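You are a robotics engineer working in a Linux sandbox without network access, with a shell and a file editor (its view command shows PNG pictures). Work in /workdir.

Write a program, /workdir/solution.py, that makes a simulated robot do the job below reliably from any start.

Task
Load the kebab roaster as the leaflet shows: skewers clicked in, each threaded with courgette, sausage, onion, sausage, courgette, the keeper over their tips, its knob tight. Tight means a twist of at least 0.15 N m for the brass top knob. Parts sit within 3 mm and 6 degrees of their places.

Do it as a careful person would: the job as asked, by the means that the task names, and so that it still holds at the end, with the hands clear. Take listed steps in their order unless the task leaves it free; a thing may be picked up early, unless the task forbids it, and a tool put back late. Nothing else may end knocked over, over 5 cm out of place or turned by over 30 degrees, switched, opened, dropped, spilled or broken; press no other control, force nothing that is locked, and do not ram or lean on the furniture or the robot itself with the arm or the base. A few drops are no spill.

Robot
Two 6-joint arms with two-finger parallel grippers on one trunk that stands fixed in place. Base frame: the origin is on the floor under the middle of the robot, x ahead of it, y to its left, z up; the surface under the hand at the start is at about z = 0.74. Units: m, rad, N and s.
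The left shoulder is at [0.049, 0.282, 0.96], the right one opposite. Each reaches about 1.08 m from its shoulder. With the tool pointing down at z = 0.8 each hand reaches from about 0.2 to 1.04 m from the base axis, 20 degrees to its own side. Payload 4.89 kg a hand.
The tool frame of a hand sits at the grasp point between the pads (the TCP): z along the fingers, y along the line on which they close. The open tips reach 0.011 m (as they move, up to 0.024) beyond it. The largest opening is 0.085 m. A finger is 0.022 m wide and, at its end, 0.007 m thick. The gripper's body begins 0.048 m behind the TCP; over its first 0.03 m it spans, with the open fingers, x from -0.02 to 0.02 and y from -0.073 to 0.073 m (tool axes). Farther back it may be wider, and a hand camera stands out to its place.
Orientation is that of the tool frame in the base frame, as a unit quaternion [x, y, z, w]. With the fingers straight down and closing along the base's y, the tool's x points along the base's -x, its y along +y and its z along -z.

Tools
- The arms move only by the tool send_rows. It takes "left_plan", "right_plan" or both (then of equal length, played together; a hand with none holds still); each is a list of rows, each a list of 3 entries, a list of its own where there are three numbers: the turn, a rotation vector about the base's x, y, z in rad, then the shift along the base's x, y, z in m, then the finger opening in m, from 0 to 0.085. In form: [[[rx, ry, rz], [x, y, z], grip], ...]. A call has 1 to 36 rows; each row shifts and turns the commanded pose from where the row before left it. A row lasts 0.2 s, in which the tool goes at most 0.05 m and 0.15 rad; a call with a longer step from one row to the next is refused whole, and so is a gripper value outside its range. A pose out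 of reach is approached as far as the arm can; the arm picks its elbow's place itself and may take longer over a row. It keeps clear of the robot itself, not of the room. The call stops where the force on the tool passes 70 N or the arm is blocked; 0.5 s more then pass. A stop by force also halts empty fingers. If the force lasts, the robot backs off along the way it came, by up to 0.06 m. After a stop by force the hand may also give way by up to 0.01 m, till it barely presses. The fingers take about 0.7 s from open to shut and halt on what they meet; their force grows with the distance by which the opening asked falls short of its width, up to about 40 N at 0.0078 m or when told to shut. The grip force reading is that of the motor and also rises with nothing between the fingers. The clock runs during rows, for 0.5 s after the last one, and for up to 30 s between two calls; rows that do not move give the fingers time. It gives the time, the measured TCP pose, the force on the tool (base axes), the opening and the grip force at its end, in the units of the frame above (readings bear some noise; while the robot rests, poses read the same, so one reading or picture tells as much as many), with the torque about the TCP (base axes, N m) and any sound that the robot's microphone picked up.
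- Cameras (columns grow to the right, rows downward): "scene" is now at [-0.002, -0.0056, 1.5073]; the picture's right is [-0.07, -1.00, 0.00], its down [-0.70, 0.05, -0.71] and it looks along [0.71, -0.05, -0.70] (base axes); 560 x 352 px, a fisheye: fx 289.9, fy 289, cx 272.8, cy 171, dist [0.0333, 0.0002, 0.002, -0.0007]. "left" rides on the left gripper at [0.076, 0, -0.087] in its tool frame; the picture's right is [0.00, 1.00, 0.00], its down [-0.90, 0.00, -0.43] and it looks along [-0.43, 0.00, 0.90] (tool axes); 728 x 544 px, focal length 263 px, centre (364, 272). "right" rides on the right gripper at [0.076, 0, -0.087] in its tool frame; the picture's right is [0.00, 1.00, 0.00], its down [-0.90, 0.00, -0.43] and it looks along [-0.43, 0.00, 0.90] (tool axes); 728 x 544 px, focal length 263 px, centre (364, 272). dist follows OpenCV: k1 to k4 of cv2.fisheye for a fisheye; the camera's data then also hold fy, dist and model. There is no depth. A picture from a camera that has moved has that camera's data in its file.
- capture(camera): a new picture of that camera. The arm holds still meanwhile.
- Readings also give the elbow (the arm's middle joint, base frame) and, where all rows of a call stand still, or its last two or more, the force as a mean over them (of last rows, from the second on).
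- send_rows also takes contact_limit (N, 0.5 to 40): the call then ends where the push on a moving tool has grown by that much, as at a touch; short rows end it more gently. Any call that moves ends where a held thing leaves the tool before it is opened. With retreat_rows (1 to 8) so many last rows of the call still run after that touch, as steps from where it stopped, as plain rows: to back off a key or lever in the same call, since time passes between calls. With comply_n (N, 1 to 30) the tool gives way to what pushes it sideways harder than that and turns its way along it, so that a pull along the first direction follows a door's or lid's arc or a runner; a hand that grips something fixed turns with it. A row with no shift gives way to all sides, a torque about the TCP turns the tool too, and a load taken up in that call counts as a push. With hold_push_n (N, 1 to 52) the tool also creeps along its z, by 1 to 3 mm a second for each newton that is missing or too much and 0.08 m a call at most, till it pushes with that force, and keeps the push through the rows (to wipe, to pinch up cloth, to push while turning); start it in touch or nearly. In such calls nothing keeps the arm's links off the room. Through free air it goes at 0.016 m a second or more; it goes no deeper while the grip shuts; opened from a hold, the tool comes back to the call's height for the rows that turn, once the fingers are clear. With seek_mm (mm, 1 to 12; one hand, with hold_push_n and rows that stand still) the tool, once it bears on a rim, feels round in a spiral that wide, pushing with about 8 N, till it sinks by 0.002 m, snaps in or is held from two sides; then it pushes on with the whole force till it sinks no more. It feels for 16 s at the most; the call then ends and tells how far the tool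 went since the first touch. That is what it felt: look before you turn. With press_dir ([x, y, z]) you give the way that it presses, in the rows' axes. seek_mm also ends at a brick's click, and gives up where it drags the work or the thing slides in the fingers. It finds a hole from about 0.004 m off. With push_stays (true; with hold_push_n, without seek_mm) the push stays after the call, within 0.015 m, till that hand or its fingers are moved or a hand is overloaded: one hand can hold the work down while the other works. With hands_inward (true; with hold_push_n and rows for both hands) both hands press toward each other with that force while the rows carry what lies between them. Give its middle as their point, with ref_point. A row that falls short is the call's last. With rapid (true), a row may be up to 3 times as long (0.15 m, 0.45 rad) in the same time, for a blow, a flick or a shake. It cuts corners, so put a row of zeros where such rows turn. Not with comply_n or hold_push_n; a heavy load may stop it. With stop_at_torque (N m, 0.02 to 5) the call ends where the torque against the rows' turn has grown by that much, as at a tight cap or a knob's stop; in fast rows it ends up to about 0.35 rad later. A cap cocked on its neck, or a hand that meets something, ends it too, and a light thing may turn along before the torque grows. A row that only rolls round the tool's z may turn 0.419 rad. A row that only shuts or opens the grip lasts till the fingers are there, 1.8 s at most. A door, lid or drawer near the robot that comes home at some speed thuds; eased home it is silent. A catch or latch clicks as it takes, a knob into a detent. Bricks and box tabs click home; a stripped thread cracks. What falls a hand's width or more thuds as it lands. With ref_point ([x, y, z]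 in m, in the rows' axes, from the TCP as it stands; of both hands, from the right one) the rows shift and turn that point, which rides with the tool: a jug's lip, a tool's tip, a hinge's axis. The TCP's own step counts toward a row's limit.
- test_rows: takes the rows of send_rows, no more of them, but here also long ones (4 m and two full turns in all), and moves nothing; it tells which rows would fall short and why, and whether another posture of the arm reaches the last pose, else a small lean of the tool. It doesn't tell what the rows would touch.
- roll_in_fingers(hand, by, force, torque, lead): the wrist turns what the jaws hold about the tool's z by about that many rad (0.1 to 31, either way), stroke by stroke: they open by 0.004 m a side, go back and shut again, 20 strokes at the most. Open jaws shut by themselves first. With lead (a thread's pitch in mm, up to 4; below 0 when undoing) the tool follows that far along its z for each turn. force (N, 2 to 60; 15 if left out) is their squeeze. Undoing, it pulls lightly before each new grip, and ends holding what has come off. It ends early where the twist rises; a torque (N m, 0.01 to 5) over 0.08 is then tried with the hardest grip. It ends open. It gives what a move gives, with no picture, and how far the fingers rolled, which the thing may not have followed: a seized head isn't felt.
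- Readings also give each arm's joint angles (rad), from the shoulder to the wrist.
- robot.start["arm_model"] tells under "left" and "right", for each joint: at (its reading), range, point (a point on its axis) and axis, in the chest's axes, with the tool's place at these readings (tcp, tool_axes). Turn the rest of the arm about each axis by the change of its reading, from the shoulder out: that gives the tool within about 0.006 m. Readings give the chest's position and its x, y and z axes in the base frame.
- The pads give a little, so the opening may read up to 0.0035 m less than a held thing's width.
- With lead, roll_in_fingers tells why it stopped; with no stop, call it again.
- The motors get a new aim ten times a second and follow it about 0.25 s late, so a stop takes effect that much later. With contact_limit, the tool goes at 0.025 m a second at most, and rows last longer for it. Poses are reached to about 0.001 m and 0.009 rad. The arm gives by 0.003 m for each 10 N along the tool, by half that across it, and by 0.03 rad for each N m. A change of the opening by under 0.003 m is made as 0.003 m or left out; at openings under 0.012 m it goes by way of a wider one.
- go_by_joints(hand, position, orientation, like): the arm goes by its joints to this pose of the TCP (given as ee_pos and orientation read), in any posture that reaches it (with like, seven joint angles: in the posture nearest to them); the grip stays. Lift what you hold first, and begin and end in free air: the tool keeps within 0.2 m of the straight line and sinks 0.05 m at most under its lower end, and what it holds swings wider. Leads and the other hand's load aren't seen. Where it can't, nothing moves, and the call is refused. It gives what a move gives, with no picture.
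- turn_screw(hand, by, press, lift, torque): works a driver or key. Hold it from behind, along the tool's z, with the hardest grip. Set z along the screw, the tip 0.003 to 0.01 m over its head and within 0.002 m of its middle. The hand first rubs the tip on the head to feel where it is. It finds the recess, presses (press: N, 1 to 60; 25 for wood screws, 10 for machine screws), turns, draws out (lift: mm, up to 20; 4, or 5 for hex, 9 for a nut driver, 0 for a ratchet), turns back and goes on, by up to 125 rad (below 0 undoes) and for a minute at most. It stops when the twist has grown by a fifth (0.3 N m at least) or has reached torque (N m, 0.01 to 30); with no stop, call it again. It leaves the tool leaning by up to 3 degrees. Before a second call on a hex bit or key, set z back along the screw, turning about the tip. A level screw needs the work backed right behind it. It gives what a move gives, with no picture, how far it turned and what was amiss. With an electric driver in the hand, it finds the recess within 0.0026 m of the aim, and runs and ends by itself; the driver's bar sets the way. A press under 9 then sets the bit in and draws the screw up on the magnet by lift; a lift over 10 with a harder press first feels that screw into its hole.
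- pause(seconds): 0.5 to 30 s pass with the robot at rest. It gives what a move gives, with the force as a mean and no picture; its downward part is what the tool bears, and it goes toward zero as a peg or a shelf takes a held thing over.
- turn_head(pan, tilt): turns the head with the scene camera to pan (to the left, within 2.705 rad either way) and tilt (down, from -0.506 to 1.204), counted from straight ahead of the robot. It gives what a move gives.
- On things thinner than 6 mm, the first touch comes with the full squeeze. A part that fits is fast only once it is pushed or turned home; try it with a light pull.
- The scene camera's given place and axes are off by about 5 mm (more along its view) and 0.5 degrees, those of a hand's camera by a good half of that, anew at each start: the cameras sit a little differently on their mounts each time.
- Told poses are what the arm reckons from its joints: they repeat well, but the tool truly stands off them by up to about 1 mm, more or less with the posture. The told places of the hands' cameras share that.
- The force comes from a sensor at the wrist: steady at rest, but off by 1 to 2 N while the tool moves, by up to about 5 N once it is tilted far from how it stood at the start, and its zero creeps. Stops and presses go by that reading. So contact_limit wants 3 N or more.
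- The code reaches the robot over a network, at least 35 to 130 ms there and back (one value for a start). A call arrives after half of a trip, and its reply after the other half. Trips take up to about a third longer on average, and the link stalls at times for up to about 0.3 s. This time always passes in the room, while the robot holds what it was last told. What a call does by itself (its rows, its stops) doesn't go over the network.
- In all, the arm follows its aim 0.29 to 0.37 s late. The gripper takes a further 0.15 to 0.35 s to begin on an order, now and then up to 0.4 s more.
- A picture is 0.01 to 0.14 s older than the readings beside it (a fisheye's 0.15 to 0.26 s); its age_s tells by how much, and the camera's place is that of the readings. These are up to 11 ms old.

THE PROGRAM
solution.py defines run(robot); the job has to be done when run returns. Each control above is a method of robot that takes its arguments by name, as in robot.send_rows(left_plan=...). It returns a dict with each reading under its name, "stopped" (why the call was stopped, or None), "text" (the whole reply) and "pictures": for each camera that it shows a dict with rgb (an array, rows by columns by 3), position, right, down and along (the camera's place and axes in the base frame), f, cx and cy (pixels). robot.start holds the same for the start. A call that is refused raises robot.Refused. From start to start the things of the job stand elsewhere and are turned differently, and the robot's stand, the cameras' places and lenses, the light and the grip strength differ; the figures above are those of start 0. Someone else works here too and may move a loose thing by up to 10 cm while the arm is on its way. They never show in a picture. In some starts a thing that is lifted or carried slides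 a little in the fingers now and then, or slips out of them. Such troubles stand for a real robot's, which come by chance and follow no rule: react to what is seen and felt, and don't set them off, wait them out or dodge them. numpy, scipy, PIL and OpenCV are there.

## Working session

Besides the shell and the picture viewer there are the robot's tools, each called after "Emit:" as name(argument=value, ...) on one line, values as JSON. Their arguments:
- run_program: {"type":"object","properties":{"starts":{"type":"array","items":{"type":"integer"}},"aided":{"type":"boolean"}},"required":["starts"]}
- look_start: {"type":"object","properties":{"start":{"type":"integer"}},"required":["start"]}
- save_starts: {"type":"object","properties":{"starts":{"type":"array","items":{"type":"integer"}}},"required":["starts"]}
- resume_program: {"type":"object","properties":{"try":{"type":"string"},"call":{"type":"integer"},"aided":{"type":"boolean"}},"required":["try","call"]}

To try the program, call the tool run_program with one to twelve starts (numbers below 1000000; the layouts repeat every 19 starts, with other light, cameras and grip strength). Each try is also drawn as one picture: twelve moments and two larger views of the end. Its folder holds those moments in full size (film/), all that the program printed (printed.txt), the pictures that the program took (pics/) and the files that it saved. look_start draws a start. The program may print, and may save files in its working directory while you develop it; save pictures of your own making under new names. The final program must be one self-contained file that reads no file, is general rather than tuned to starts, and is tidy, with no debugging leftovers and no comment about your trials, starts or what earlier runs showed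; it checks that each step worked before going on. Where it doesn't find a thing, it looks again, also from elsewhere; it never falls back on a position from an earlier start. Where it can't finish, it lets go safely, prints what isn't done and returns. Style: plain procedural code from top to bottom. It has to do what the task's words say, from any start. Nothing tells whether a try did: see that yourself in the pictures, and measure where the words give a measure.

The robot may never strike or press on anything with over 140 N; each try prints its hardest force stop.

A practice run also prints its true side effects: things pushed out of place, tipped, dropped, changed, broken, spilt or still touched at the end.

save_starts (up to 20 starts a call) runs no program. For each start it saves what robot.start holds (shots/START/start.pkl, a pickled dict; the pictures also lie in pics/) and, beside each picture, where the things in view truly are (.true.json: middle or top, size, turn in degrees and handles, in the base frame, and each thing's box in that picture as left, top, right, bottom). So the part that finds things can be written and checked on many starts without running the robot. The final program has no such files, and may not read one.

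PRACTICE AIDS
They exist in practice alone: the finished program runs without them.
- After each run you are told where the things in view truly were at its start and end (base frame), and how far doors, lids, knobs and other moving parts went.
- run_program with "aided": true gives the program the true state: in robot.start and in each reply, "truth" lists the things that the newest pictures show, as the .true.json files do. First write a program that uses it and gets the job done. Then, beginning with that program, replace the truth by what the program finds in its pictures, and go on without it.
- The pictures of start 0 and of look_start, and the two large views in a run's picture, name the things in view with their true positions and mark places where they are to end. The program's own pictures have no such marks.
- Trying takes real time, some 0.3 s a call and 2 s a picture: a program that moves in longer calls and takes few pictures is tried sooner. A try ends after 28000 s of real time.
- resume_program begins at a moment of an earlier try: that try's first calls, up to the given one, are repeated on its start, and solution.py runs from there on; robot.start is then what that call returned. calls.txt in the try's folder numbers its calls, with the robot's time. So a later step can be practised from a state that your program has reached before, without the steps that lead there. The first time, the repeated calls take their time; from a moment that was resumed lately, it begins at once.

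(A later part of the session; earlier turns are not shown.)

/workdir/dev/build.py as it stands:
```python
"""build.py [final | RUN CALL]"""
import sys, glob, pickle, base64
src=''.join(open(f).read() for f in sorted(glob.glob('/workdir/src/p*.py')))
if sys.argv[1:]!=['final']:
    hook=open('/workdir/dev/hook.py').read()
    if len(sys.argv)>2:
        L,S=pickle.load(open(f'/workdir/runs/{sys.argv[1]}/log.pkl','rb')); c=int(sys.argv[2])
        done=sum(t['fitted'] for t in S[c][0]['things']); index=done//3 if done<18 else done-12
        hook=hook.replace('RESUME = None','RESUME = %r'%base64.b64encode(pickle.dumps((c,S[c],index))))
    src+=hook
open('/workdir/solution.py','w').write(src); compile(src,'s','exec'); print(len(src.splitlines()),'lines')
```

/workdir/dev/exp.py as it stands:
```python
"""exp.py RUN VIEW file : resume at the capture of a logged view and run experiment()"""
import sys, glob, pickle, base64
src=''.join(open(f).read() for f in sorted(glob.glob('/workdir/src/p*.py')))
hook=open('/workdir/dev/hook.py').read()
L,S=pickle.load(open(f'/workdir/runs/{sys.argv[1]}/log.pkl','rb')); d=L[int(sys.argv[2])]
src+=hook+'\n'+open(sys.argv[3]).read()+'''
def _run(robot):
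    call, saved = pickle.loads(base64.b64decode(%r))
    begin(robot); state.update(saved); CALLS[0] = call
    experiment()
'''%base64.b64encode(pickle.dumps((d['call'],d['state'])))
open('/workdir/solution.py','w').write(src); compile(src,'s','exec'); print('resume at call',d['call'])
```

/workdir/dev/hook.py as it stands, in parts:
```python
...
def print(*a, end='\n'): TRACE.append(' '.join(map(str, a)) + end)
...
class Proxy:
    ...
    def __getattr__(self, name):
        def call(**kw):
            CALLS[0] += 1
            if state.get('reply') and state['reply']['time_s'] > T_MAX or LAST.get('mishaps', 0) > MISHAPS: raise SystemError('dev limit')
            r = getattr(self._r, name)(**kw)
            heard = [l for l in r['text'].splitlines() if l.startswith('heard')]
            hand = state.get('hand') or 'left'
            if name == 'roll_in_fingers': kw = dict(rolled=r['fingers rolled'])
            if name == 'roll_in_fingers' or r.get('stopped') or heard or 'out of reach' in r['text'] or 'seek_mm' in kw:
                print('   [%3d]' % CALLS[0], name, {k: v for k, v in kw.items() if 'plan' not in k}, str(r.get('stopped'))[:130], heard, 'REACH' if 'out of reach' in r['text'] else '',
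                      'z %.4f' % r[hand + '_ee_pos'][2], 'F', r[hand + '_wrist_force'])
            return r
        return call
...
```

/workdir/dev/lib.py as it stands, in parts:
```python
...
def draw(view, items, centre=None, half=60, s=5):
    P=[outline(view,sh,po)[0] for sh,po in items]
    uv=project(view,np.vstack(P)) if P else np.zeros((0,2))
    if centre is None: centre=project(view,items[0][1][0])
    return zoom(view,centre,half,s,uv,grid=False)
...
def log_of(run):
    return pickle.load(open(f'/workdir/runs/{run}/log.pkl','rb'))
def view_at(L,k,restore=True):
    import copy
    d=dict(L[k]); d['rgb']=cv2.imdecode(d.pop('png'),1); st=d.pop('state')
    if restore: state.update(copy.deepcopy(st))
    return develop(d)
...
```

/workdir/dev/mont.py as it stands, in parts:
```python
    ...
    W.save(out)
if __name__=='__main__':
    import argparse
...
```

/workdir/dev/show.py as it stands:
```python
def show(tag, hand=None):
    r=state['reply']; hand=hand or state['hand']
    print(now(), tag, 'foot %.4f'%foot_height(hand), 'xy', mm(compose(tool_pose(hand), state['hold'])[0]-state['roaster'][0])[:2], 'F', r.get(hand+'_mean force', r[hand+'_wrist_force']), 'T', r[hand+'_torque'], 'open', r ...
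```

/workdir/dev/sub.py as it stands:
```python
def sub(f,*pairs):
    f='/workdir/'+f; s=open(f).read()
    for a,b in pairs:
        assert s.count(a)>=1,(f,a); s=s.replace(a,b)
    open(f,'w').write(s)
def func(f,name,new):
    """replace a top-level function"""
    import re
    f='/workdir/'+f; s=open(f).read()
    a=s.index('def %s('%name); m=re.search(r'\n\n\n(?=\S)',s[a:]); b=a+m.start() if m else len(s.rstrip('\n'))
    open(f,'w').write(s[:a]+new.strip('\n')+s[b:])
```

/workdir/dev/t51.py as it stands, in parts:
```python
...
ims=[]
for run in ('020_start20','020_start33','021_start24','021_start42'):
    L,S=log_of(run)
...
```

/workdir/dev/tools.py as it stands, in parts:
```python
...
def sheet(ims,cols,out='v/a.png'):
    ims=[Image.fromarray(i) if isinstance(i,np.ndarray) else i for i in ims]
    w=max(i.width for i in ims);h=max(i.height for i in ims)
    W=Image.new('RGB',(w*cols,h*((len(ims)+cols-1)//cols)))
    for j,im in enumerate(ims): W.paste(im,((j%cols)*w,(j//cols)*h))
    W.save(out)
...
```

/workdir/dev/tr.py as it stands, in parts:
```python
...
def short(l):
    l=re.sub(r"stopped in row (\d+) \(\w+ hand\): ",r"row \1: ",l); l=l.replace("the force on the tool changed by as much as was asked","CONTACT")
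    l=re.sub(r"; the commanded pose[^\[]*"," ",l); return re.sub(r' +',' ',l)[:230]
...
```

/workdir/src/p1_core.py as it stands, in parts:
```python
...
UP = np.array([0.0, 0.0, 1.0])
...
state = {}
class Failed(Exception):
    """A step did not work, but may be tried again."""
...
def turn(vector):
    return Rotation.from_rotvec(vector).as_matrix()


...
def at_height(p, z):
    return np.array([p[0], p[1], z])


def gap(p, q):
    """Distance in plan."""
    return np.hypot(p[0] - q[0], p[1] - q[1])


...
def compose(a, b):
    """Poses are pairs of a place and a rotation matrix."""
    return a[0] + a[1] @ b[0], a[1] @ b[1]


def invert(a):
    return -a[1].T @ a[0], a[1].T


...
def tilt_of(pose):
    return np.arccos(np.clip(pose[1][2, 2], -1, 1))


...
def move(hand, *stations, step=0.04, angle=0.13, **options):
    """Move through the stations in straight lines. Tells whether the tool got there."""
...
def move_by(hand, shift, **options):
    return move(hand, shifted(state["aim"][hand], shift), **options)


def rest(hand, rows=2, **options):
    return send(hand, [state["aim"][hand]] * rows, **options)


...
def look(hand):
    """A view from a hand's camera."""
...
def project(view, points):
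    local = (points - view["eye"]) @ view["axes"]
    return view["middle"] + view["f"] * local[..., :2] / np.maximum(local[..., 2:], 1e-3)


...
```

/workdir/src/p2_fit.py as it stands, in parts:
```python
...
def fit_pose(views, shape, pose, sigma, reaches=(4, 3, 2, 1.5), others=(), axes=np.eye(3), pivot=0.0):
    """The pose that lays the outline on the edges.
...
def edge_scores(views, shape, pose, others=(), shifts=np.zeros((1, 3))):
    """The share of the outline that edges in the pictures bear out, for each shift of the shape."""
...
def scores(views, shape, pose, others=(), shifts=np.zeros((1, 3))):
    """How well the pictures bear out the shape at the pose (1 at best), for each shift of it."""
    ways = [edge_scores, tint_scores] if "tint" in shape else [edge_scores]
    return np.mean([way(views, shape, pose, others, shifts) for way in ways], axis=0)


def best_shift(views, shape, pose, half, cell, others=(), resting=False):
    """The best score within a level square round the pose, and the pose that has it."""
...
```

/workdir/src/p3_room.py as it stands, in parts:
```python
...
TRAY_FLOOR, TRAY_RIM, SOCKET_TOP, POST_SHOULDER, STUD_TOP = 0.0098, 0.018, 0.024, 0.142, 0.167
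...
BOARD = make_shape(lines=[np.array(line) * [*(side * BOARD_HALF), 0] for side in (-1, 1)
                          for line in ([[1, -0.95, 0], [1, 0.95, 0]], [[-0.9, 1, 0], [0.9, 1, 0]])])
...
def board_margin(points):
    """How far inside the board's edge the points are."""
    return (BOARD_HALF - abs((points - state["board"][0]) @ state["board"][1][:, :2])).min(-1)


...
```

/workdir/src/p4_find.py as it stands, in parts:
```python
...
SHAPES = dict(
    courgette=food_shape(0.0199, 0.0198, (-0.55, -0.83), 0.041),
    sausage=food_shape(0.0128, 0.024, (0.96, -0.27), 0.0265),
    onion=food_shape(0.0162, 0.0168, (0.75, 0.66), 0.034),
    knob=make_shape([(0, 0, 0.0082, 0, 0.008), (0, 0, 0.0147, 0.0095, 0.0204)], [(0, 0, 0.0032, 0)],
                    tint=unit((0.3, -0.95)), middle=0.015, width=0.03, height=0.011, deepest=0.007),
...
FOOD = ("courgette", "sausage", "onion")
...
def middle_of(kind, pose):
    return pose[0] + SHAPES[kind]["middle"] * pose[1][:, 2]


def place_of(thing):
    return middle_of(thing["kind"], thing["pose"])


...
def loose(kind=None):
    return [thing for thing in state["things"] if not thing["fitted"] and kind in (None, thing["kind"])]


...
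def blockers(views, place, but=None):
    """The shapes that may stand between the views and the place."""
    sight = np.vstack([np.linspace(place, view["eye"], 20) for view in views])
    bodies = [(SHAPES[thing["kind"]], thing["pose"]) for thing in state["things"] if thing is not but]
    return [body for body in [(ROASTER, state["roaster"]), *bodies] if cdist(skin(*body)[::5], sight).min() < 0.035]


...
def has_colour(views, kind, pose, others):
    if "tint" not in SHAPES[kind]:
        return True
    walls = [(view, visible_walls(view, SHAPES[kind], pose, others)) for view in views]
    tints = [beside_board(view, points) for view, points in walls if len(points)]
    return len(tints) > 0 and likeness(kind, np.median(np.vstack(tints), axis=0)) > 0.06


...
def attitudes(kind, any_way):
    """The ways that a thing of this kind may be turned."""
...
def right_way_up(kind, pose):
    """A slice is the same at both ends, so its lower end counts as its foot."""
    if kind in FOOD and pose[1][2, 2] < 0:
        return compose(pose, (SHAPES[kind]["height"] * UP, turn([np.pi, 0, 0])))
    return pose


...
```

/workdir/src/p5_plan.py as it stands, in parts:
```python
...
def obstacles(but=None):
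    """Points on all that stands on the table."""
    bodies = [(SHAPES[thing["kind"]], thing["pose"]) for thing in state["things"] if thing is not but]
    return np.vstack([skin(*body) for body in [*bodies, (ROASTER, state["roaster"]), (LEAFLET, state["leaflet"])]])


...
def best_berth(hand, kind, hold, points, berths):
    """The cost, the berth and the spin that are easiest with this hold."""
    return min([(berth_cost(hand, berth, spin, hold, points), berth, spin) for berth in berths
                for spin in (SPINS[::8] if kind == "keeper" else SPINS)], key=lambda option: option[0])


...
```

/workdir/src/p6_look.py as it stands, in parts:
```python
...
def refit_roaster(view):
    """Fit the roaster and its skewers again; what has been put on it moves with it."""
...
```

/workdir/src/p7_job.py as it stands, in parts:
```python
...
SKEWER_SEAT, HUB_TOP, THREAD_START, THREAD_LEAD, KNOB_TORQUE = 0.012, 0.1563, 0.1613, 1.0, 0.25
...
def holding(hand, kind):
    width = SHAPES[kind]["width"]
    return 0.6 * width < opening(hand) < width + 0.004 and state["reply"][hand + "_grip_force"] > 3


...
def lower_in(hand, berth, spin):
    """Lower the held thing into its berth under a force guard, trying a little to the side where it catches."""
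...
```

View /workdir/v/a.png

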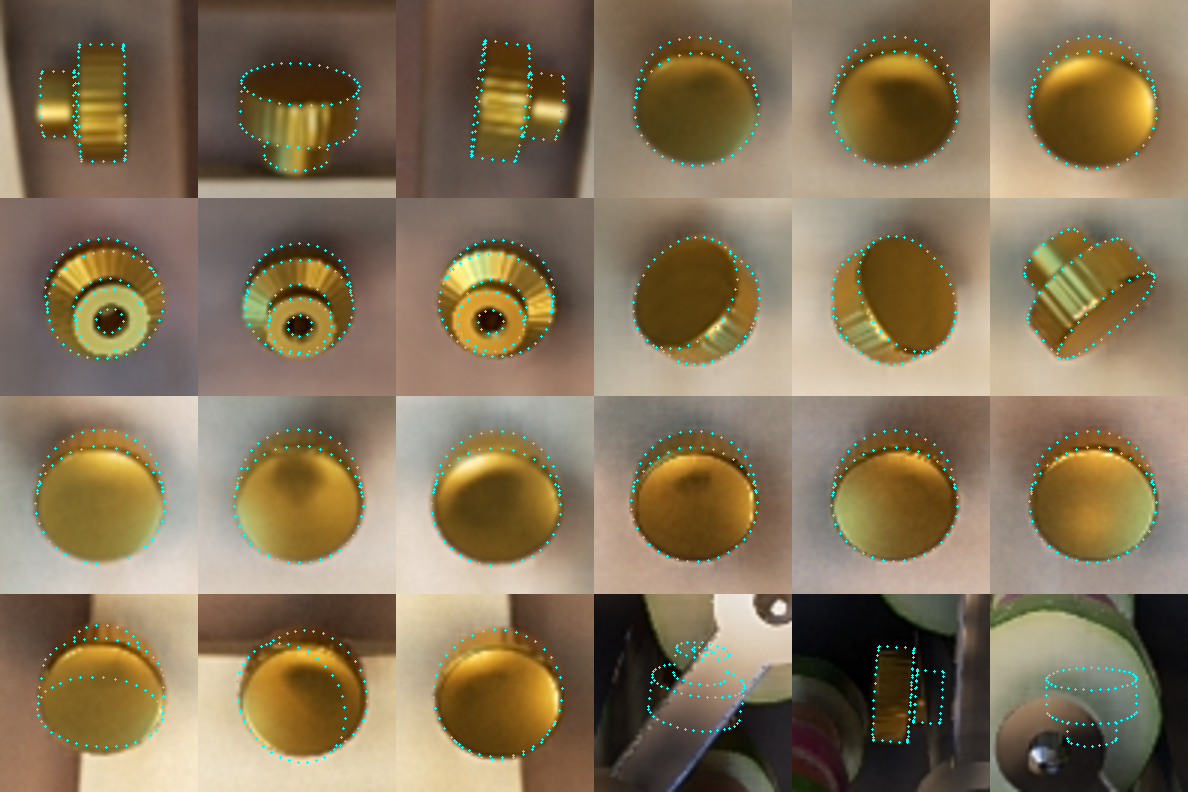

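```bash
cd /workdir && cat > dev/t52.py <<'E'
from lib import *
L,S=log_of('021_start42')
V=[view_at(L,k) for k in (116,117,118)]
t=[t for t in state['things'] if t['kind']=='knob'][0]; print(place_of(t),np.degrees(tilt_of(t['pose'])), state['board'], board_margin(place_of(t)))
shape=SHAPES['knob']; place=place_of(t); others=blockers(V,place,t)
tries=[best_shift(V, shape, (place - shape["middle"] * R[:, 2], R), 0.018, 0.002, others, resting=True) for R in attitudes('knob', True)]
for i in np.argsort([-t[0] for t in tries])[:12].tolist()+[0]:
    sc,pose=tries[i]
    lift, lean = (0.002, 0.2) if np.sin(tilt_of(pose)) > 0.01 else (0.0004, 0.01)
    p2 = fit_pose(V, shape, pose, [0.004, 0.004, lift, lean, lean, 0.2], (4, 3, 2, 2, 1.5), others, pivot=shape["middle"])
    print(i,'%.2f'%sc,middle_of('knob',pose),round(np.degrees(tilt_of(pose))),'->',middle_of('knob',p2),round(np.degrees(tilt_of(p2))),'%.2f %.2f'%(scores(V,shape,p2,others)[0],edge_scores(V,shape,p2,others)[0]))
ims=[]
for dz in (0,-0.003,0.003):
  for rep in range(1):
    pose=best_shift(V,shape,(at_height(place,state['board'][0][2]+dz),np.eye(3)),0.01,0.001)[1]
    for _ in range(3): pose=fit_pose(V,shape,pose,[0.004,0.004,0.004,0.2,0.2,0.2],(4,3,2,2,1.5),others,pivot=0.015)
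    print(pose[0],pose[1][:,2],np.degrees(tilt_of(pose)),scores(V,shape,pose,others),edge_scores(V,shape,pose,others),board_margin(pose[0]))
    ims+=[draw(d,[(shape,pose),(BOARD,state['board'])],project(d,place),33,4) for d in V]
sheet(ims,3)
E
python3 dev/t52.py
```

```text
[ 0.6276 -0.0672  0.7681] 7.752349768313019 (array([ 0.7846, -0.0687,  0.7513]), array([[ 1.    ,  0.0005, -0.    ],
       [-0.0005,  1.    , -0.    ],
       [ 0.    ,  0.    ,  1.    ]])) 0.002989422278183801
2 0.63 [ 0.6296 -0.0692  0.7683] 26 -> [ 0.629  -0.0687  0.7663] 14 0.62 0.48
1 0.60 [ 0.6296 -0.0692  0.7682] 26 -> [ 0.6291 -0.0689  0.7681] 31 0.64 0.46
0 0.60 [ 0.6296 -0.0672  0.7663] 0 -> [ 0.6291 -0.0684  0.766 ] 0 0.62 0.54
8 0.58 [ 0.6296 -0.0692  0.7683] 26 -> [ 0.6293 -0.0687  0.7661] 14 0.62 0.52
4 0.58 [ 0.6296 -0.0672  0.7683] 26 -> [ 0.6293 -0.068   0.7671] 24 0.62 0.46
3 0.58 [ 0.6296 -0.0692  0.7684] 26 -> [ 0.629  -0.0686  0.7664] 12 0.63 0.51
5 0.57 [ 0.6296 -0.0672  0.7682] 26 -> [ 0.6287 -0.0679  0.7667] 23 0.61 0.47
56 0.57 [ 0.6296 -0.0672  0.7626] 154 -> [ 0.6287 -0.0687  0.7642] 151 0.57 0.39
54 0.56 [ 0.6296 -0.0692  0.7626] 154 -> [ 0.6289 -0.0683  0.7648] 156 0.60 0.37
49 0.56 [ 0.6296 -0.0672  0.7625] 154 -> [ 0.6293 -0.0688  0.7649] 151 0.59 0.42
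6 0.55 [ 0.6296 -0.0692  0.7683] 26 -> [ 0.6292 -0.0682  0.7653] 16 0.60 0.51
50 0.55 [ 0.6296 -0.0672  0.762 ] 154 -> [ 0.6299 -0.0688  0.7645] 151 0.59 0.46
0 0.60 [ 0.6296 -0.0672  0.7663] 0 -> [ 0.6291 -0.0684  0.766 ] 0 0.62 0.54
[ 0.6278 -0.0687  0.7511] [0.0864 0.0127 0.9962] 5.010841748146982 [0.6513] [0.5438] 0.0031481548043348073
[ 0.6278 -0.0687  0.7511] [0.0849 0.0129 0.9963] 4.92427274130179 [0.6513] [0.544] 0.0031795022524049033
[ 0.6277 -0.0688  0.7511] [0.0886 0.0167 0.9959] 5.1732457156469485 [0.6532] [0.5438] 0.0031080245416334196
```

```bash
cd /workdir && ls runs | tr '\n' ' '; nproc; cat > dev/t53.py <<'E'
from lib import *
import os
from multiprocessing import Pool
def job(run):
    out=[]
    try: L,S=log_of(run)
    except Exception: return out
    if not L or 'state' not in L[0]: return out
    ks=[k for k,d in enumerate(L) if 'look_round<inspect' in d['tag']]
    for g in range(0,len(ks)-2,3):
        V=[view_at(L,k) for k in ks[g:g+3]]
        c=np.mean([v['tool'][0] for v in V],0)
        if not loose(): continue
        t=min(loose(),key=lambda t:gap(place_of(t),c)); kind=t['kind']
        if kind not in (*FOOD,'knob'): continue
        shape=SHAPES[kind]; place=place_of(t); others=blockers(V,place,t)
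        tries=[best_shift(V, shape, (place - shape["middle"] * R[:, 2], R), 0.018, 0.002, others, resting=True) for R in attitudes(kind, True)]
        res=[]
        for i in set(np.argsort([-t[0] for t in tries])[:10].tolist()+[0]):
            sc,pose=tries[i]
            lift, lean = (0.002, 0.2) if np.sin(tilt_of(pose)) > 0.01 else (0.0004, 0.01)
            p2 = right_way_up(kind,fit_pose(V, shape, pose, [0.004, 0.004, lift, lean, lean, 0.2], (4, 3, 2, 2, 1.5), others, pivot=shape["middle"]))
            e=edge_scores(V,shape,p2,others)[0]; res.append((scores(V,shape,p2,others)[0],e,p2,i))
        res.sort(key=lambda r:-r[0]); keep=[]
        for r in res:
            if r[3]==0 or all(r[2][1][:,2]@k[2][1][:,2]<0.97 for k in keep): keep.append(r)
        out.append('%s v%d %s m%.3f: '%(run,ks[g],kind[:4],board_margin(place))+' '.join('%s%d(%.2f e%.2f)'%('*'*(r[3]==0),np.degrees(tilt_of(r[2])),r[0],r[1]) for j,r in enumerate(keep) if j<3 or r[3]==0))
    return out
if __name__=='__main__':
    with Pool(4) as p:
        for o in p.imap(job,sorted(r for r in os.listdir('runs') if r[:3]>='012')):
            for l in o: print(l)
E
OMP_NUM_THREADS=1 python3 dev/t53.py
```

```text
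002_start0 003_start0 003_start19 004_start0 005_start0 006_start0 007_start0 008_start1 008_start13 008_start14 008_start17 008_start2 008_start3 008_start4 008_start8 009_start0 010_start0 011_start0 012_start0 013_start0 014_start0 015_start0 016_start0 017_start0 018_start0 019_start0 020_start20 020_start23 020_start27 020_start33 021_start21 021_start22 021_start24 021_start25 021_start26 021_start28 021_start29 021_start42 2
012_start0 v5 knob m0.072: *0(0.68 e0.59) 17(0.66 e0.54) 163(0.65 e0.45)
012_start0 v17 knob m0.078: 61(0.55 e0.36) 121(0.47 e0.25) 91(0.45 e0.17) *0(0.10 e0.20)
014_start0 v0 knob m0.072: *0(0.69 e0.61) 162(0.64 e0.45) 23(0.61 e0.55)
015_start0 v0 knob m0.072: 8(0.68 e0.59) *0(0.68 e0.59) 19(0.65 e0.53)
020_start20 v28 cour m-0.008: 27(0.86 e0.85) *0(0.53 e0.35) 46(0.48 e0.40)
020_start20 v31 cour m-0.010: 26(0.82 e0.80) 46(0.42 e0.39) 52(0.42 e0.38) *0(0.41 e0.43)
020_start20 v103 knob m-0.024: 89(0.64 e0.44) 88(0.48 e0.42) 152(0.48 e0.28) *0(0.41 e0.29)
020_start20 v112 knob m0.034: 18(0.68 e0.55) *0(0.66 e0.60) 22(0.65 e0.51)
020_start23 v28 cour m-0.011: 24(0.84 e0.81) *0(0.52 e0.32) 32(0.41 e0.31)
020_start23 v43 saus m-0.015: 30(0.77 e0.68) 25(0.44 e0.20) 19(0.44 e0.21) *0(0.40 e0.16)
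020_start23 v54 saus m0.037: *0(0.68 e0.61) 19(0.48 e0.35) 88(0.43 e0.22)
020_start23 v64 saus m0.037: *0(0.73 e0.66) 14(0.54 e0.44) 88(0.45 e0.27)
020_start23 v103 saus m0.036: *0(0.71 e0.65) 89(0.45 e0.26) 24(0.44 e0.16)
020_start23 v113 saus m0.035: *0(0.70 e0.65) 87(0.46 e0.26) 89(0.45 e0.26)
020_start23 v123 saus m0.035: *0(0.71 e0.63) 16(0.51 e0.38) 88(0.45 e0.24)
020_start27 v44 saus m-0.031: 89(0.64 e0.55) 58(0.49 e0.38) 88(0.48 e0.36) *0(0.43 e0.27)
020_start27 v47 saus m-0.029: 88(0.65 e0.53) 89(0.50 e0.34) 62(0.49 e0.26) *0(0.40 e0.30)
020_start27 v81 saus m0.034: *0(0.78 e0.78) 17(0.55 e0.47) 89(0.48 e0.36)
020_start27 v91 saus m0.033: 89(0.74 e0.64) 61(0.50 e0.39) 64(0.50 e0.24) *0(0.39 e0.27)
020_start27 v97 saus m0.036: *0(0.75 e0.73) 19(0.51 e0.40) 24(0.50 e0.39)
020_start27 v120 knob m-0.010: *0(0.67 e0.57) 22(0.65 e0.48) 179(0.64 e0.45)
020_start33 v28 cour m-0.010: 24(0.78 e0.77) 20(0.38 e0.38) 54(0.36 e0.38) *0(0.27 e0.46)
020_start33 v31 cour m-0.009: 26(0.80 e0.78) 38(0.54 e0.51) *0(0.37 e0.44)
020_start33 v50 cour m0.035: *0(0.72 e0.73) 18(0.51 e0.51) 19(0.42 e0.40)
020_start33 v60 saus m-0.027: 89(0.69 e0.59) 86(0.52 e0.42) 66(0.52 e0.32) *0(0.43 e0.30)
020_start33 v105 saus m0.035: *0(0.76 e0.75) 20(0.56 e0.45) 89(0.46 e0.30)
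020_start33 v130 knob m-0.055: 179(0.77 e0.81) 150(0.63 e0.40) 145(0.62 e0.39) *0(0.45 e0.18)
020_start33 v136 knob m0.035: 61(0.69 e0.58) 18(0.62 e0.42) 19(0.62 e0.43) *0(0.59 e0.43)
020_start33 v142 knob m0.035: *0(0.68 e0.60) 26(0.68 e0.52) 16(0.65 e0.53)
021_start21 v28 cour m-0.013: 22(0.83 e0.80) *0(0.45 e0.44) 22(0.37 e0.41)
021_start21 v31 cour m-0.017: 19(0.82 e0.78) 18(0.55 e0.54) *0(0.53 e0.46)
021_start21 v47 saus m-0.015: 31(0.67 e0.56) 48(0.45 e0.26) 22(0.43 e0.21) *0(0.33 e0.15)
021_start21 v50 saus m-0.016: 31(0.66 e0.56) 53(0.42 e0.26) 52(0.42 e0.18) *0(0.32 e0.03)
021_start21 v53 saus m-0.030: 88(0.60 e0.43) 85(0.47 e0.30) 66(0.46 e0.32) *0(0.42 e0.25)
021_start21 v91 saus m0.034: *0(0.75 e0.71) 19(0.52 e0.41) 20(0.47 e0.26)
021_start21 v115 knob m0.097: *0(0.65 e0.55) 25(0.62 e0.43) 18(0.61 e0.49)
021_start21 v122 knob m0.036: *0(0.65 e0.55) 26(0.63 e0.44) 14(0.62 e0.48)
021_start22 v28 cour m-0.015: 18(0.81 e0.82) 26(0.44 e0.46) *0(0.43 e0.47)
021_start22 v31 cour m-0.008: 26(0.82 e0.77) *0(0.48 e0.39) 24(0.39 e0.24)
021_start22 v46 saus m-0.021: 88(0.72 e0.60) 87(0.53 e0.38) 64(0.52 e0.42) *0(0.45 e0.29)
021_start22 v70 onio m0.065: *0(0.71 e0.79) 24(0.66 e0.56) 26(0.61 e0.54)
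021_start22 v97 saus m0.034: *0(0.77 e0.77) 88(0.52 e0.35) 18(0.50 e0.46)
021_start22 v121 knob m0.066: *0(0.71 e0.62) 14(0.63 e0.52) 21(0.61 e0.46)
021_start24 v28 cour m-0.012: 22(0.82 e0.78) *0(0.45 e0.34) 23(0.41 e0.36)
021_start24 v47 saus m-0.025: 89(0.62 e0.46) 86(0.47 e0.29) 62(0.46 e0.23) *0(0.37 e0.22)
021_start24 v85 saus m0.034: *0(0.76 e0.73) 20(0.52 e0.40) 26(0.47 e0.37)
021_start24 v110 knob m0.112: *0(0.68 e0.61) 24(0.64 e0.48) 14(0.63 e0.54)
021_start25 v28 cour m-0.015: 20(0.84 e0.81) *0(0.47 e0.43) 18(0.46 e0.37)
021_start25 v43 saus m-0.031: 89(0.64 e0.53) 62(0.47 e0.29) 88(0.47 e0.34) *0(0.43 e0.30)
021_start25 v46 saus m-0.032: 87(0.64 e0.51) 83(0.47 e0.34) 65(0.45 e0.31) *0(0.42 e0.24)
021_start25 v80 saus m0.038: *0(0.75 e0.73) 17(0.53 e0.44) 22(0.49 e0.41)
021_start25 v90 saus m0.035: *0(0.75 e0.73) 18(0.53 e0.42) 89(0.46 e0.31)
021_start25 v115 knob m0.144: *0(0.67 e0.60) 29(0.66 e0.50) 14(0.64 e0.55)
021_start26 v40 saus m-0.015: 30(0.70 e0.61) 47(0.46 e0.27) 21(0.42 e0.22) *0(0.31 e0.03)
021_start26 v99 knob m0.051: 6(0.70 e0.60) *0(0.69 e0.60) 28(0.63 e0.44)
021_start28 v28 cour m-0.012: 21(0.80 e0.78) 26(0.44 e0.41) 31(0.40 e0.35) *0(0.37 e0.37)
021_start28 v102 knob m0.011: 7(0.68 e0.60) *0(0.67 e0.59) 30(0.66 e0.48)
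021_start29 v28 cour m-0.015: 20(0.83 e0.80) *0(0.47 e0.38) 26(0.42 e0.42)
021_start29 v31 cour m-0.017: 18(0.83 e0.82) *0(0.59 e0.54) 30(0.44 e0.44)
021_start29 v46 saus m-0.021: 89(0.63 e0.50) 57(0.53 e0.35) 58(0.49 e0.40) *0(0.35 e0.27)
021_start29 v49 saus m-0.028: 87(0.67 e0.56) 71(0.54 e0.35) 85(0.53 e0.41) *0(0.45 e0.28)
021_start29 v83 saus m0.034: *0(0.78 e0.77) 18(0.52 e0.44) 23(0.48 e0.42)
021_start29 v93 saus m0.034: *0(0.74 e0.71) 20(0.48 e0.38) 89(0.47 e0.28)
021_start29 v117 knob m0.018: 5(0.70 e0.62) *0(0.68 e0.62) 30(0.67 e0.50)
021_start42 v28 cour m-0.010: 24(0.85 e0.81) *0(0.52 e0.32) 32(0.39 e0.28)
021_start42 v44 saus m-0.015: 29(0.78 e0.73) 26(0.42 e0.20) 30(0.42 e0.18) *0(0.40 e0.16)
021_start42 v100 cour m0.037: *0(0.71 e0.79) 15(0.51 e0.48) 20(0.45 e0.47)
021_start42 v116 knob m0.003: 30(0.64 e0.46) 11(0.63 e0.51) *0(0.62 e0.54)
021_start42 v128 knob m0.097: 92(0.42 e0.41) 34(0.39 e0.17) 148(0.37 e0.09) *0(0.06 e0.12)
```

```bash
cd /workdir && cat dev/sub.py dev/show.py; ls dev; python3 dev/tr.py 021_start21 495 545; python3 dev/tr.py 021_start22 | grep -B2 -A6 -i 'stopped on'; python3 dev/tr.py 021_start28 | grep -B2 -A6 -i 'stopped on'
```

```text
def sub(f,*pairs):
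    f='/workdir/'+f; s=open(f).read()
    for a,b in pairs:
        assert s.count(a)>=1,(f,a); s=s.replace(a,b)
    open(f,'w').write(s)
def func(f,name,new):
    """replace a top-level function"""
    import re
    f='/workdir/'+f; s=open(f).read()
    a=s.index('def %s('%name); m=re.search(r'\n\n\n(?=\S)',s[a:]); b=a+m.start() if m else len(s.rstrip('\n'))
    open(f,'w').write(s[:a]+new.strip('\n')+s[b:])
def show(tag, hand=None):
    r=state['reply']; hand=hand or state['hand']
    print(now(), tag, 'foot %.4f'%foot_height(hand), 'xy', mm(compose(tool_pose(hand), state['hold'])[0]-state['roaster'][0])[:2], 'F', r.get(hand+'_mean force', r[hand+'_wrist_force']), 'T', r[hand+'_torque'], 'open', r[hand+'_opening'], 'yaw %.0f'%np.degrees(yaw_and_lean(tool_pose(hand)[1])[0]), [l for l in r['text'].splitlines() if not l.startswith(('left_','right_','chest','head','time','right joints','left joints'))])
base.py
build.py
cal.pkl
cal0.py
dim0.py
dim1.py
e1.py
e2.py
e3.py
e4.py
e5.py
e6.py
e7.py
exp.py
fail.pkl
fit0.py
found.pkl
good.pkl
hook.py
lib.py
mont.py
reach0.py
room.pkl
show.py
sub.py
t1.py
t10.py
t11.py
t12.py
t13.py
t14.py
t15.py
t16.py
t17.py
t18.py
t19.py
t2.py
t20.py
t21.py
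t22.py
t23.py
t24.py
t25.py
t3.py
t30.py
t31.py
t32.py
t33.py
t34.py
t35.py
t36.py
t37.py
t38.py
t39.py
t4.py
t40.py
t5.py
t50.py
t51.py
t52.py
t53.py
t6.py
t7.py
t8.py
t9.py
tools.py
tr.py
v1.py
v2.py
worlds.pkl
[496 931s v119] held open 0.0295 grip 36.0 F [0.3 0. 0.6]
[499 935s v120] load edge 0.36 slid [0.1 0.2 0.1] turned [ 0. 0. -0.] | roaster 0.82 [-0.3 0.4]
[503 940s v120] lowered (0.7301 0.0799 0.9482 yaw 1 lean 0) foot 0.1645 F [ 0.3 -0.2 -0.7]
 [504] send_rows {'hold_push_n': 8, 'seek_mm': 5, 'press_dir': [0, 0, -1]} None [] z 0.9445 F [8.0, 7.3, 6.8]
Trying again: the knob did not find its stud.
[504 958s v120] RECOVER
[504 958s v120] set down
[507 962s v121] load edge 0.40 slid [-0.5 -0. -0.3] turned [-0. -0. 0.]
[517 980s v124] inspected knob [ 0.5613 -0.0053 0.7668] tilt 0
[525 1000s v127] found [] missing {}
[525 1000s v127] CARRY knob 1 cpu 170
[525 1000s v127] pick left (0.5614 -0.0056 0.7831 yaw -0 lean 0) tilt 0 play 0.02
[533 1012s v129] held open 0.0301 grip 36.2 F [0.7 0.4 1.5]
[536 1016s v130] load edge 0.45 slid [ 0. -0. 0.] turned [ 0. -0. -0.] | roaster 0.77 [-2.4 -4.4]
[540 1019s v131] load edge 0.47 slid [ 0. -0. 0.] turned [ 0. -0. -0.] | roaster 0.86 [-0.1 0.3]
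[544 1024s v131] lowered (0.7281 0.0765 0.9475 yaw -0 lean 1) foot 0.1643 F [0.2 0.8 0.3]
 [545] send_rows {'hold_push_n': 8, 'seek_mm': 5, 'press_dir': [0, 0, -1]} row 2: it sank and bears again, or is held from two sides [] z 0.9446 F [1.8, 1.5, 0.3]
[202 378s v51] load edge 0.51 slid [-0.3 0. 1.7] turned [ 0. -0.8 -0. ] | roaster 0.87 [ 0.3 -0.3]
 [279] send_rows {} row 4: the held thing left the tool [] z 0.8425 F [0.2, 0.3, -0.2]
Trying again: the hand was stopped on its way.
[279 513s v66] RECOVER
[287 527s v69] found [('onion', [0.541, -0.13, 0.762], 11)] missing {}
[294 540s v72] inspected onion [ 0.5397 -0.1292 0.7595] tilt 0
 [306] send_rows {'contact_limit': 4} row 8: CONTACT [] z 0.9289 F [-0.7, 0.5, 0.5]
[338 616s v82] refit sausage [ 0.678 -0.465 0.764] False edge 0.00 moved [0. 0. 0.]
Trying again: the sausage is not where it was.
 [295] send_rows {'contact_limit': 4} row 8: CONTACT [] z 0.9297 F [0.0, -1.2, -0.5]
 [353] send_rows {} row 12: the held thing left the tool ['heard: thud'] z 0.9420 F [0.2, 0.5, -0.1]
Trying again: the hand was stopped on its way.
[353 670s v81] RECOVER
[360 684s v84] found [('courgette', [0.75, 0.067, 0.762], 0)] missing {}
 [416] send_rows {'contact_limit': 4} row 9: CONTACT [] z 0.9280 F [1.1, -1.0, -1.1]
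[454 850s v104] inspected knob [ 0.5727 -0.4883 0.767 ] tilt 0
 [469] send_rows {'hold_push_n': 8, 'seek_mm': 5, 'press_dir': [0, 0, -1]} row 2: it sank and bears again, or is held from two sides [] z 0.9445 F [3.7, 0.9, -1.4]
 [476] roll_in_fingers {'rolled': 17.977} None [] z 0.9430 F [0.8, -0.4, -0.4]
```

```bash
cd /workdir && python3 - <<'E'
import sys; sys.path.insert(0,'dev')
from sub import *
func('src/p4_find.py','guess','''
def guess(views, kind, place, others, any_way):
    """The best score and pose of a thing of this kind near the place. Its edges tell best how it is turned."""
    shape, found = SHAPES[kind], [(0, 0, None)]
    tries = [best_shift(views, shape, (place - shape["middle"] * R[:, 2], R), 0.018, 0.002, others, resting=True)
             for R in attitudes(kind, any_way)]
    for score, pose in sorted(tries, key=lambda t: -t[0] - 0.1 * (tilt_of(t[1]) < 0.01))[:10 if any_way else 2]:
        if score > 0.2:
            lift, lean, doubt = (0.002, 0.2, 0.03) if np.sin(tilt_of(pose)) > 0.01 else (0.0004, 0.01, 0)
            pose = fit_pose(views, shape, pose, [0.004, 0.004, lift, lean, lean, 0.2], (4, 3, 2, 2, 1.5), others,
                            pivot=shape["middle"])
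            if has_colour(views, kind, pose, others):
                score, edges = (way(views, shape, pose, others)[0] - doubt for way in (scores, edge_scores))
                found.append((score + edges, score, right_way_up(kind, pose)))
    return max(found, key=lambda t: t[0])[1:]
''')
E
cat dev/show.py > dev/e8.py; cat >> dev/e8.py <<'E'
def pull(tag):
    hand=state['hand']
    rest(hand,4,hold_push_n=1.5,press_dir=[0,0,-1]); rest(hand,3); show(tag+' eased')
    ok=move_by(hand,0.003*UP,step=0.001,contact_limit=3); rest(hand,3); show(tag+' pulled free=%s'%ok)
def experiment():
    hand=state['hand']
    berth=dict(kind='knob',place=np.zeros(3),entry=STUD_TOP,caught=STUD_TOP+0.004,seat=HUB_TOP)
    cost,berth,spin=best_berth(hand,'knob',state['hold'],obstacles(state['load']),[berth])
    lower_in(hand,berth,spin); rest(hand,3); show('lowered')
    rest(hand,4,hold_push_n=6,press_dir=[0,0,-1]); show('pushed')
    rest(hand,4,hold_push_n=6,press_dir=[0,0,-1]); show('pushed')
    pull('A')
    for k,ang in enumerate((0.5,1.0,1.5)):
        rest(hand,6,hold_push_n=6,press_dir=[0,0,-1]); show('pushed')
        load=compose(state['aim'][hand],state['hold'])
        goal=compose((load[0],turn(-ang*UP)@load[1]),invert(state['hold']))
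        move(hand,goal,hold_push_n=6,press_dir=[0,0,-1]); show('turned')
        pull('B%d'%k)
    refit_roaster(look(hand))
E
python3 dev/exp.py 021_start24 115 dev/e8.py
```

```text
resume at call 492
```

Emit:
resume_program(try="021_start24", call=492)

```text
start 24: the program ran to its end; ended at 990 s after 31 calls; force stops 0; side effects: roaster knob is still touched; picture: runs/022_start24/film.png
truly, at the start (base frame, m): courgette round middle [0.579, 0.473, 0.757], turned -112.0 degrees; courgette round middle [0.529, 0.247, 0.762], turned 63.0 degrees; courgette round middle [0.624, 0.373, 0.762], turned -90.0 degrees; sausage chunk middle [0.5, -0.106, 0.754], turned -91.0 degrees; sausage chunk middle [0.62, -0.334, 0.764], turned 77.0 degrees; sausage chunk middle [0.537, -0.235, 0.764], turned -134.0 degrees; red onion round middle [0.692, -0.114, 0.76], turned 169.0 degrees; red onion round middle [0.606, -0.196, 0.76], turned 150.0 degrees; red onion round middle [0.674, 0.29, 0.76], turned 87.0 degrees; sausage chunk middle [0.792, -0.331, 0.764], turned 138.0 degrees; sausage chunk middle [0.736, -0.279, 0.764], turned 166.0 degrees; sausage chunk middle [0.787, -0.162, 0.764], turned -115.0 degrees; courgette round middle [0.644, 0.197, 0.762], turned -112.0 degrees; courgette round middle [0.821, 0.27, 0.762], turned -43.0 degrees; courgette round middle [0.843, 0.195, 0.762], turned 88.0 degrees; three-armed keeper middle [0.822, 0.388, 0.759], turned 43.0 degrees
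truly, at the end (base frame, m): courgette round middle [0.684, 0.029, 0.874], turned 175.0 degrees; courgette round middle [0.754, 0.07, 0.789], turned -42.0 degrees; courgette round middle [0.755, -0.012, 0.789], turned -111.0 degrees; sausage chunk middle [0.683, 0.029, 0.852], turned 0.0 degrees; sausage chunk middle [0.755, -0.012, 0.811], turned -165.0 degrees; red onion round middle [0.683, 0.03, 0.831], turned 156.0 degrees; red onion round middle [0.755, -0.012, 0.831], turned 120.0 degrees; red onion round middle [0.755, 0.072, 0.831], turned 116.0 degrees; sausage chunk middle [0.755, -0.012, 0.852], turned 108.0 degrees; sausage chunk middle [0.683, 0.03, 0.811], turned 165.0 degrees; sausage chunk middle [0.754, 0.071, 0.852], turned -129.0 degrees; courgette round middle [0.683, 0.03, 0.789], turned -112.0 degrees; courgette round middle [0.755, 0.072, 0.874], turned 16.0 degrees; courgette round middle [0.755, -0.012, 0.874], turned 58.0 degrees; three-armed keeper middle [0.737, 0.019, 0.901], turned 30.0 degrees; skewer middle [0.755, -0.012, 0.833], turned -120.0 degrees
[523   990s v1] END cpu 2
```

```bash
cd /workdir && cut -c1-250 runs/022_start24/trace.txt | sed 's/stopped in row//; s/the force on the tool changed by as much as was asked/CONTACT/; s/; the commanded pose[^\[]*/ /'
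```

```text
[493   944s v0]    load edge 0.39 slid [0.1 0.  0.1] turned [ 0. -0. -0.] | roaster 0.85 [-0.1 -0.1]
[497   950s v0]  lowered (0.7296 0.0296 0.9472 yaw 1 lean 0) foot 0.1641 F [-0.4  0.2 -0.7]
[498   951s v0] lowered foot 0.1641 xy [-0.2  0.3] F [-0.48, 0.29, -0.73] T [-0.03, -0.06, 0.02] open 0.0296 yaw 1 []
[499   953s v0] pushed foot 0.1614 xy [ 0.1 -0.3] F [-1.17, -0.61, 3.55] T [-0.09, 0.03, 0.02] open 0.0296 yaw 1 []
[500   954s v0] pushed foot 0.1614 xy [ 0.2 -0.3] F [-1.49, -0.63, 4.98] T [-0.03, -0.03, 0.03] open 0.0296 yaw 1 []
[502   957s v0] A eased foot 0.1614 xy [ 0.1 -0.3] F [-0.55, 0.12, -0.21] T [-0.02, -0.05, 0.04] open 0.0296 yaw 1 []
   [503] send_rows {'contact_limit': 3}  3 (right hand): CONTACT []  z 0.9441 F [0.0, 0.0, -1.1]
[504   960s v0] A pulled free=False foot 0.1614 xy [ 0.2 -0.3] F [-0.19, 0.06, -0.65] T [0.0, -0.03, 0.01] open 0.0296 yaw 1 []
[505   962s v0] pushed foot 0.1614 xy [ 0.2 -0.3] F [-0.91, -0.33, 4.46] T [-0.05, -0.01, 0.0] open 0.0296 yaw 1 []
[506   964s v0] turned foot 0.1613 xy [ 0.2 -0.4] F [-1.5, -3.2, 5.7] T [-0.06, 0.07, 0.04] open 0.0296 yaw -27 []
[508   967s v0] B0 eased foot 0.1613 xy [ 0.2 -0.3] F [-0.9, -2.66, 0.08] T [-0.07, -0.01, 0.03] open 0.0296 yaw -27 []
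   [509] send_rows {'contact_limit': 3}  3 (right hand): CONTACT []  z 0.9439 F [-0.6, -0.7, -0.6]
[510   970s v0] B0 pulled free=False foot 0.1613 xy [ 0.2 -0.3] F [-0.28, -0.78, -0.27] T [-0.23, 0.0, 0.02] open 0.0296 yaw -27 []
[511   972s v0] pushed foot 0.1613 xy [ 0.1 -0.2] F [-1.04, -3.09, 4.58] T [-0.18, 0.11, 0.04] open 0.0296 yaw -27 []
[512   974s v0] turned foot 0.1611 xy [-0.  -0.3] F [-1.4, -3.9, 5.8] T [-0.13, 0.0, 0.03] open 0.0296 yaw -84 []
[514   977s v0] B1 eased foot 0.1611 xy [-0.  -0.3] F [-0.69, -3.15, 0.41] T [-0.06, -0.04, 0.03] open 0.0296 yaw -84 []
   [515] send_rows {'contact_limit': 3}  3 (right hand): CONTACT []  z 0.9437 F [-0.2, -0.9, -0.4]
[516   980s v0] B1 pulled free=False foot 0.1611 xy [-0.  -0.2] F [-0.83, -2.16, 0.18] T [-0.03, -0.01, 0.03] open 0.0296 yaw -84 []
[517   982s v0] pushed foot 0.1611 xy [-0.  -0.2] F [-1.5, -3.28, 4.07] T [-0.04, -0.03, 0.03] open 0.0296 yaw -84 []
   [518] send_rows {'hold_push_n': 6, 'press_dir': [0, 0, -1]} None [] REACH z 0.9435 F [-3.9, 1.0, 4.9]
[518   984s v0] turned foot 0.1609 xy [-0.4  0.1] F [-3.9, 1.0, 4.9] T [0.0, -0.03, 0.03] open 0.0296 yaw -151 ['right hand out of reach, approached as far as the arm can: row 10 (row 10: joint 6 at its end (1 is at the shoulder); short by 0.0 m and 
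[520   987s v0] B2 eased foot 0.1610 xy [-0.5  0.1] F [-2.4, 4.51, -0.63] T [-0.07, -0.09, 0.03] open 0.0296 yaw -151 []
   [521] send_rows {'contact_limit': 3}  3 (right hand): CONTACT []  z 0.9435 F [-3.5, 3.0, -0.6]
[522   990s v0] B2 pulled free=False foot 0.1610 xy [-0.4  0. ] F [-3.38, 2.99, -0.63] T [-0.19, -0.06, 0.03] open 0.0296 yaw -151 []
 | roaster 0.72 [-0.1  0.4]
[523   990s v1] END cpu 2
```

```bash
cd /workdir && python3 - <<'E'
import sys; sys.path.insert(0,'dev')
from sub import *
func('src/p7_job.py','start_thread','''
def start_thread(hand):
    """Press the knob down its stud, feeling for the hole if need be, till it holds against a light pull."""
    for feeling in ({}, dict(seek_mm=5)):
        rest(hand, 8, hold_push_n=6, press_dir=[0, 0, -1], **feeling)
        rest(hand, 4, hold_push_n=1.5, press_dir=[0, 0, -1])
        came_off = move_by(hand, 0.006 * UP, step=0.001, contact_limit=3)
        if not holding(hand, "knob"):
            raise Failed("the knob left the hand")
        if not came_off:
            return
    raise Failed("the knob did not take the thread")
''')
E
for r in runs/02[01]_*; do echo $r $(grep -B1 -E 'Trying again' $r/trace.txt | grep -E 'Trying again' | sed 's/Trying again://' | tr '\n' ' ' | cut -c1-230) "@" $(grep -E 'refit .*False' $r/trace.txt | head -1 | cut -c1-18); done; python3 dev/build.py
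```

```text
runs/020_start20 the sausage is not between the fingers. the hand was stopped on its way. @ [316 613s v75]
runs/020_start23 the sausage sits badly in the hand. the sausage sits badly in the hand. the sausage is not where it was. the sausage sits badly in the hand. the sausage sits badly in the hand. the sausage sits badly in the hand. the sausag @ [282 570s v74]
runs/020_start27 the courgette is not where it was. @ [111 220s v28]
runs/020_start33 the courgette would not go in. the onion is not where it was. @ [306 600s v75]
runs/021_start21 the knob did not find its stud. @
runs/021_start22 the hand was stopped on its way. the sausage is not where it was. @ [338 616s v82]
runs/021_start24 the courgette is not where it was. @ [130 254s v35]
runs/021_start25 @
runs/021_start26 the sausage is not where it was. @ [200 395s v47]
runs/021_start28 the hand was stopped on its way. @
runs/021_start29 @
runs/021_start42 the hand was stopped on its way. the hand was stopped as it rose. the knob left its stud. no knob can be gripped. no knob can be gripped. no knob can be gripped. no knob can be gripped. @ [524 1001s v124]
1542 lines
```

```bash
cd /workdir && python3 - <<'E'
import sys; sys.path.insert(0,'dev')
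from sub import *
sub('dev/hook.py',("""'F', r[hand + '_wrist_force'])
""","""'F', r[hand + '_wrist_force'],
                      *(['SLIP', state['load']['kind'], r[hand + '_ee_pos'][:2], 'from roaster %.3f' % gap(r[hand + '_ee_pos'], state['roaster'][0]), 'of', len(kw.get(hand + '_plan', []))] if 'left the tool' in str(r.get('stopped')) and state['load'] else []))
"""))
E
python3 dev/build.py
```

```text
1543 lines
```

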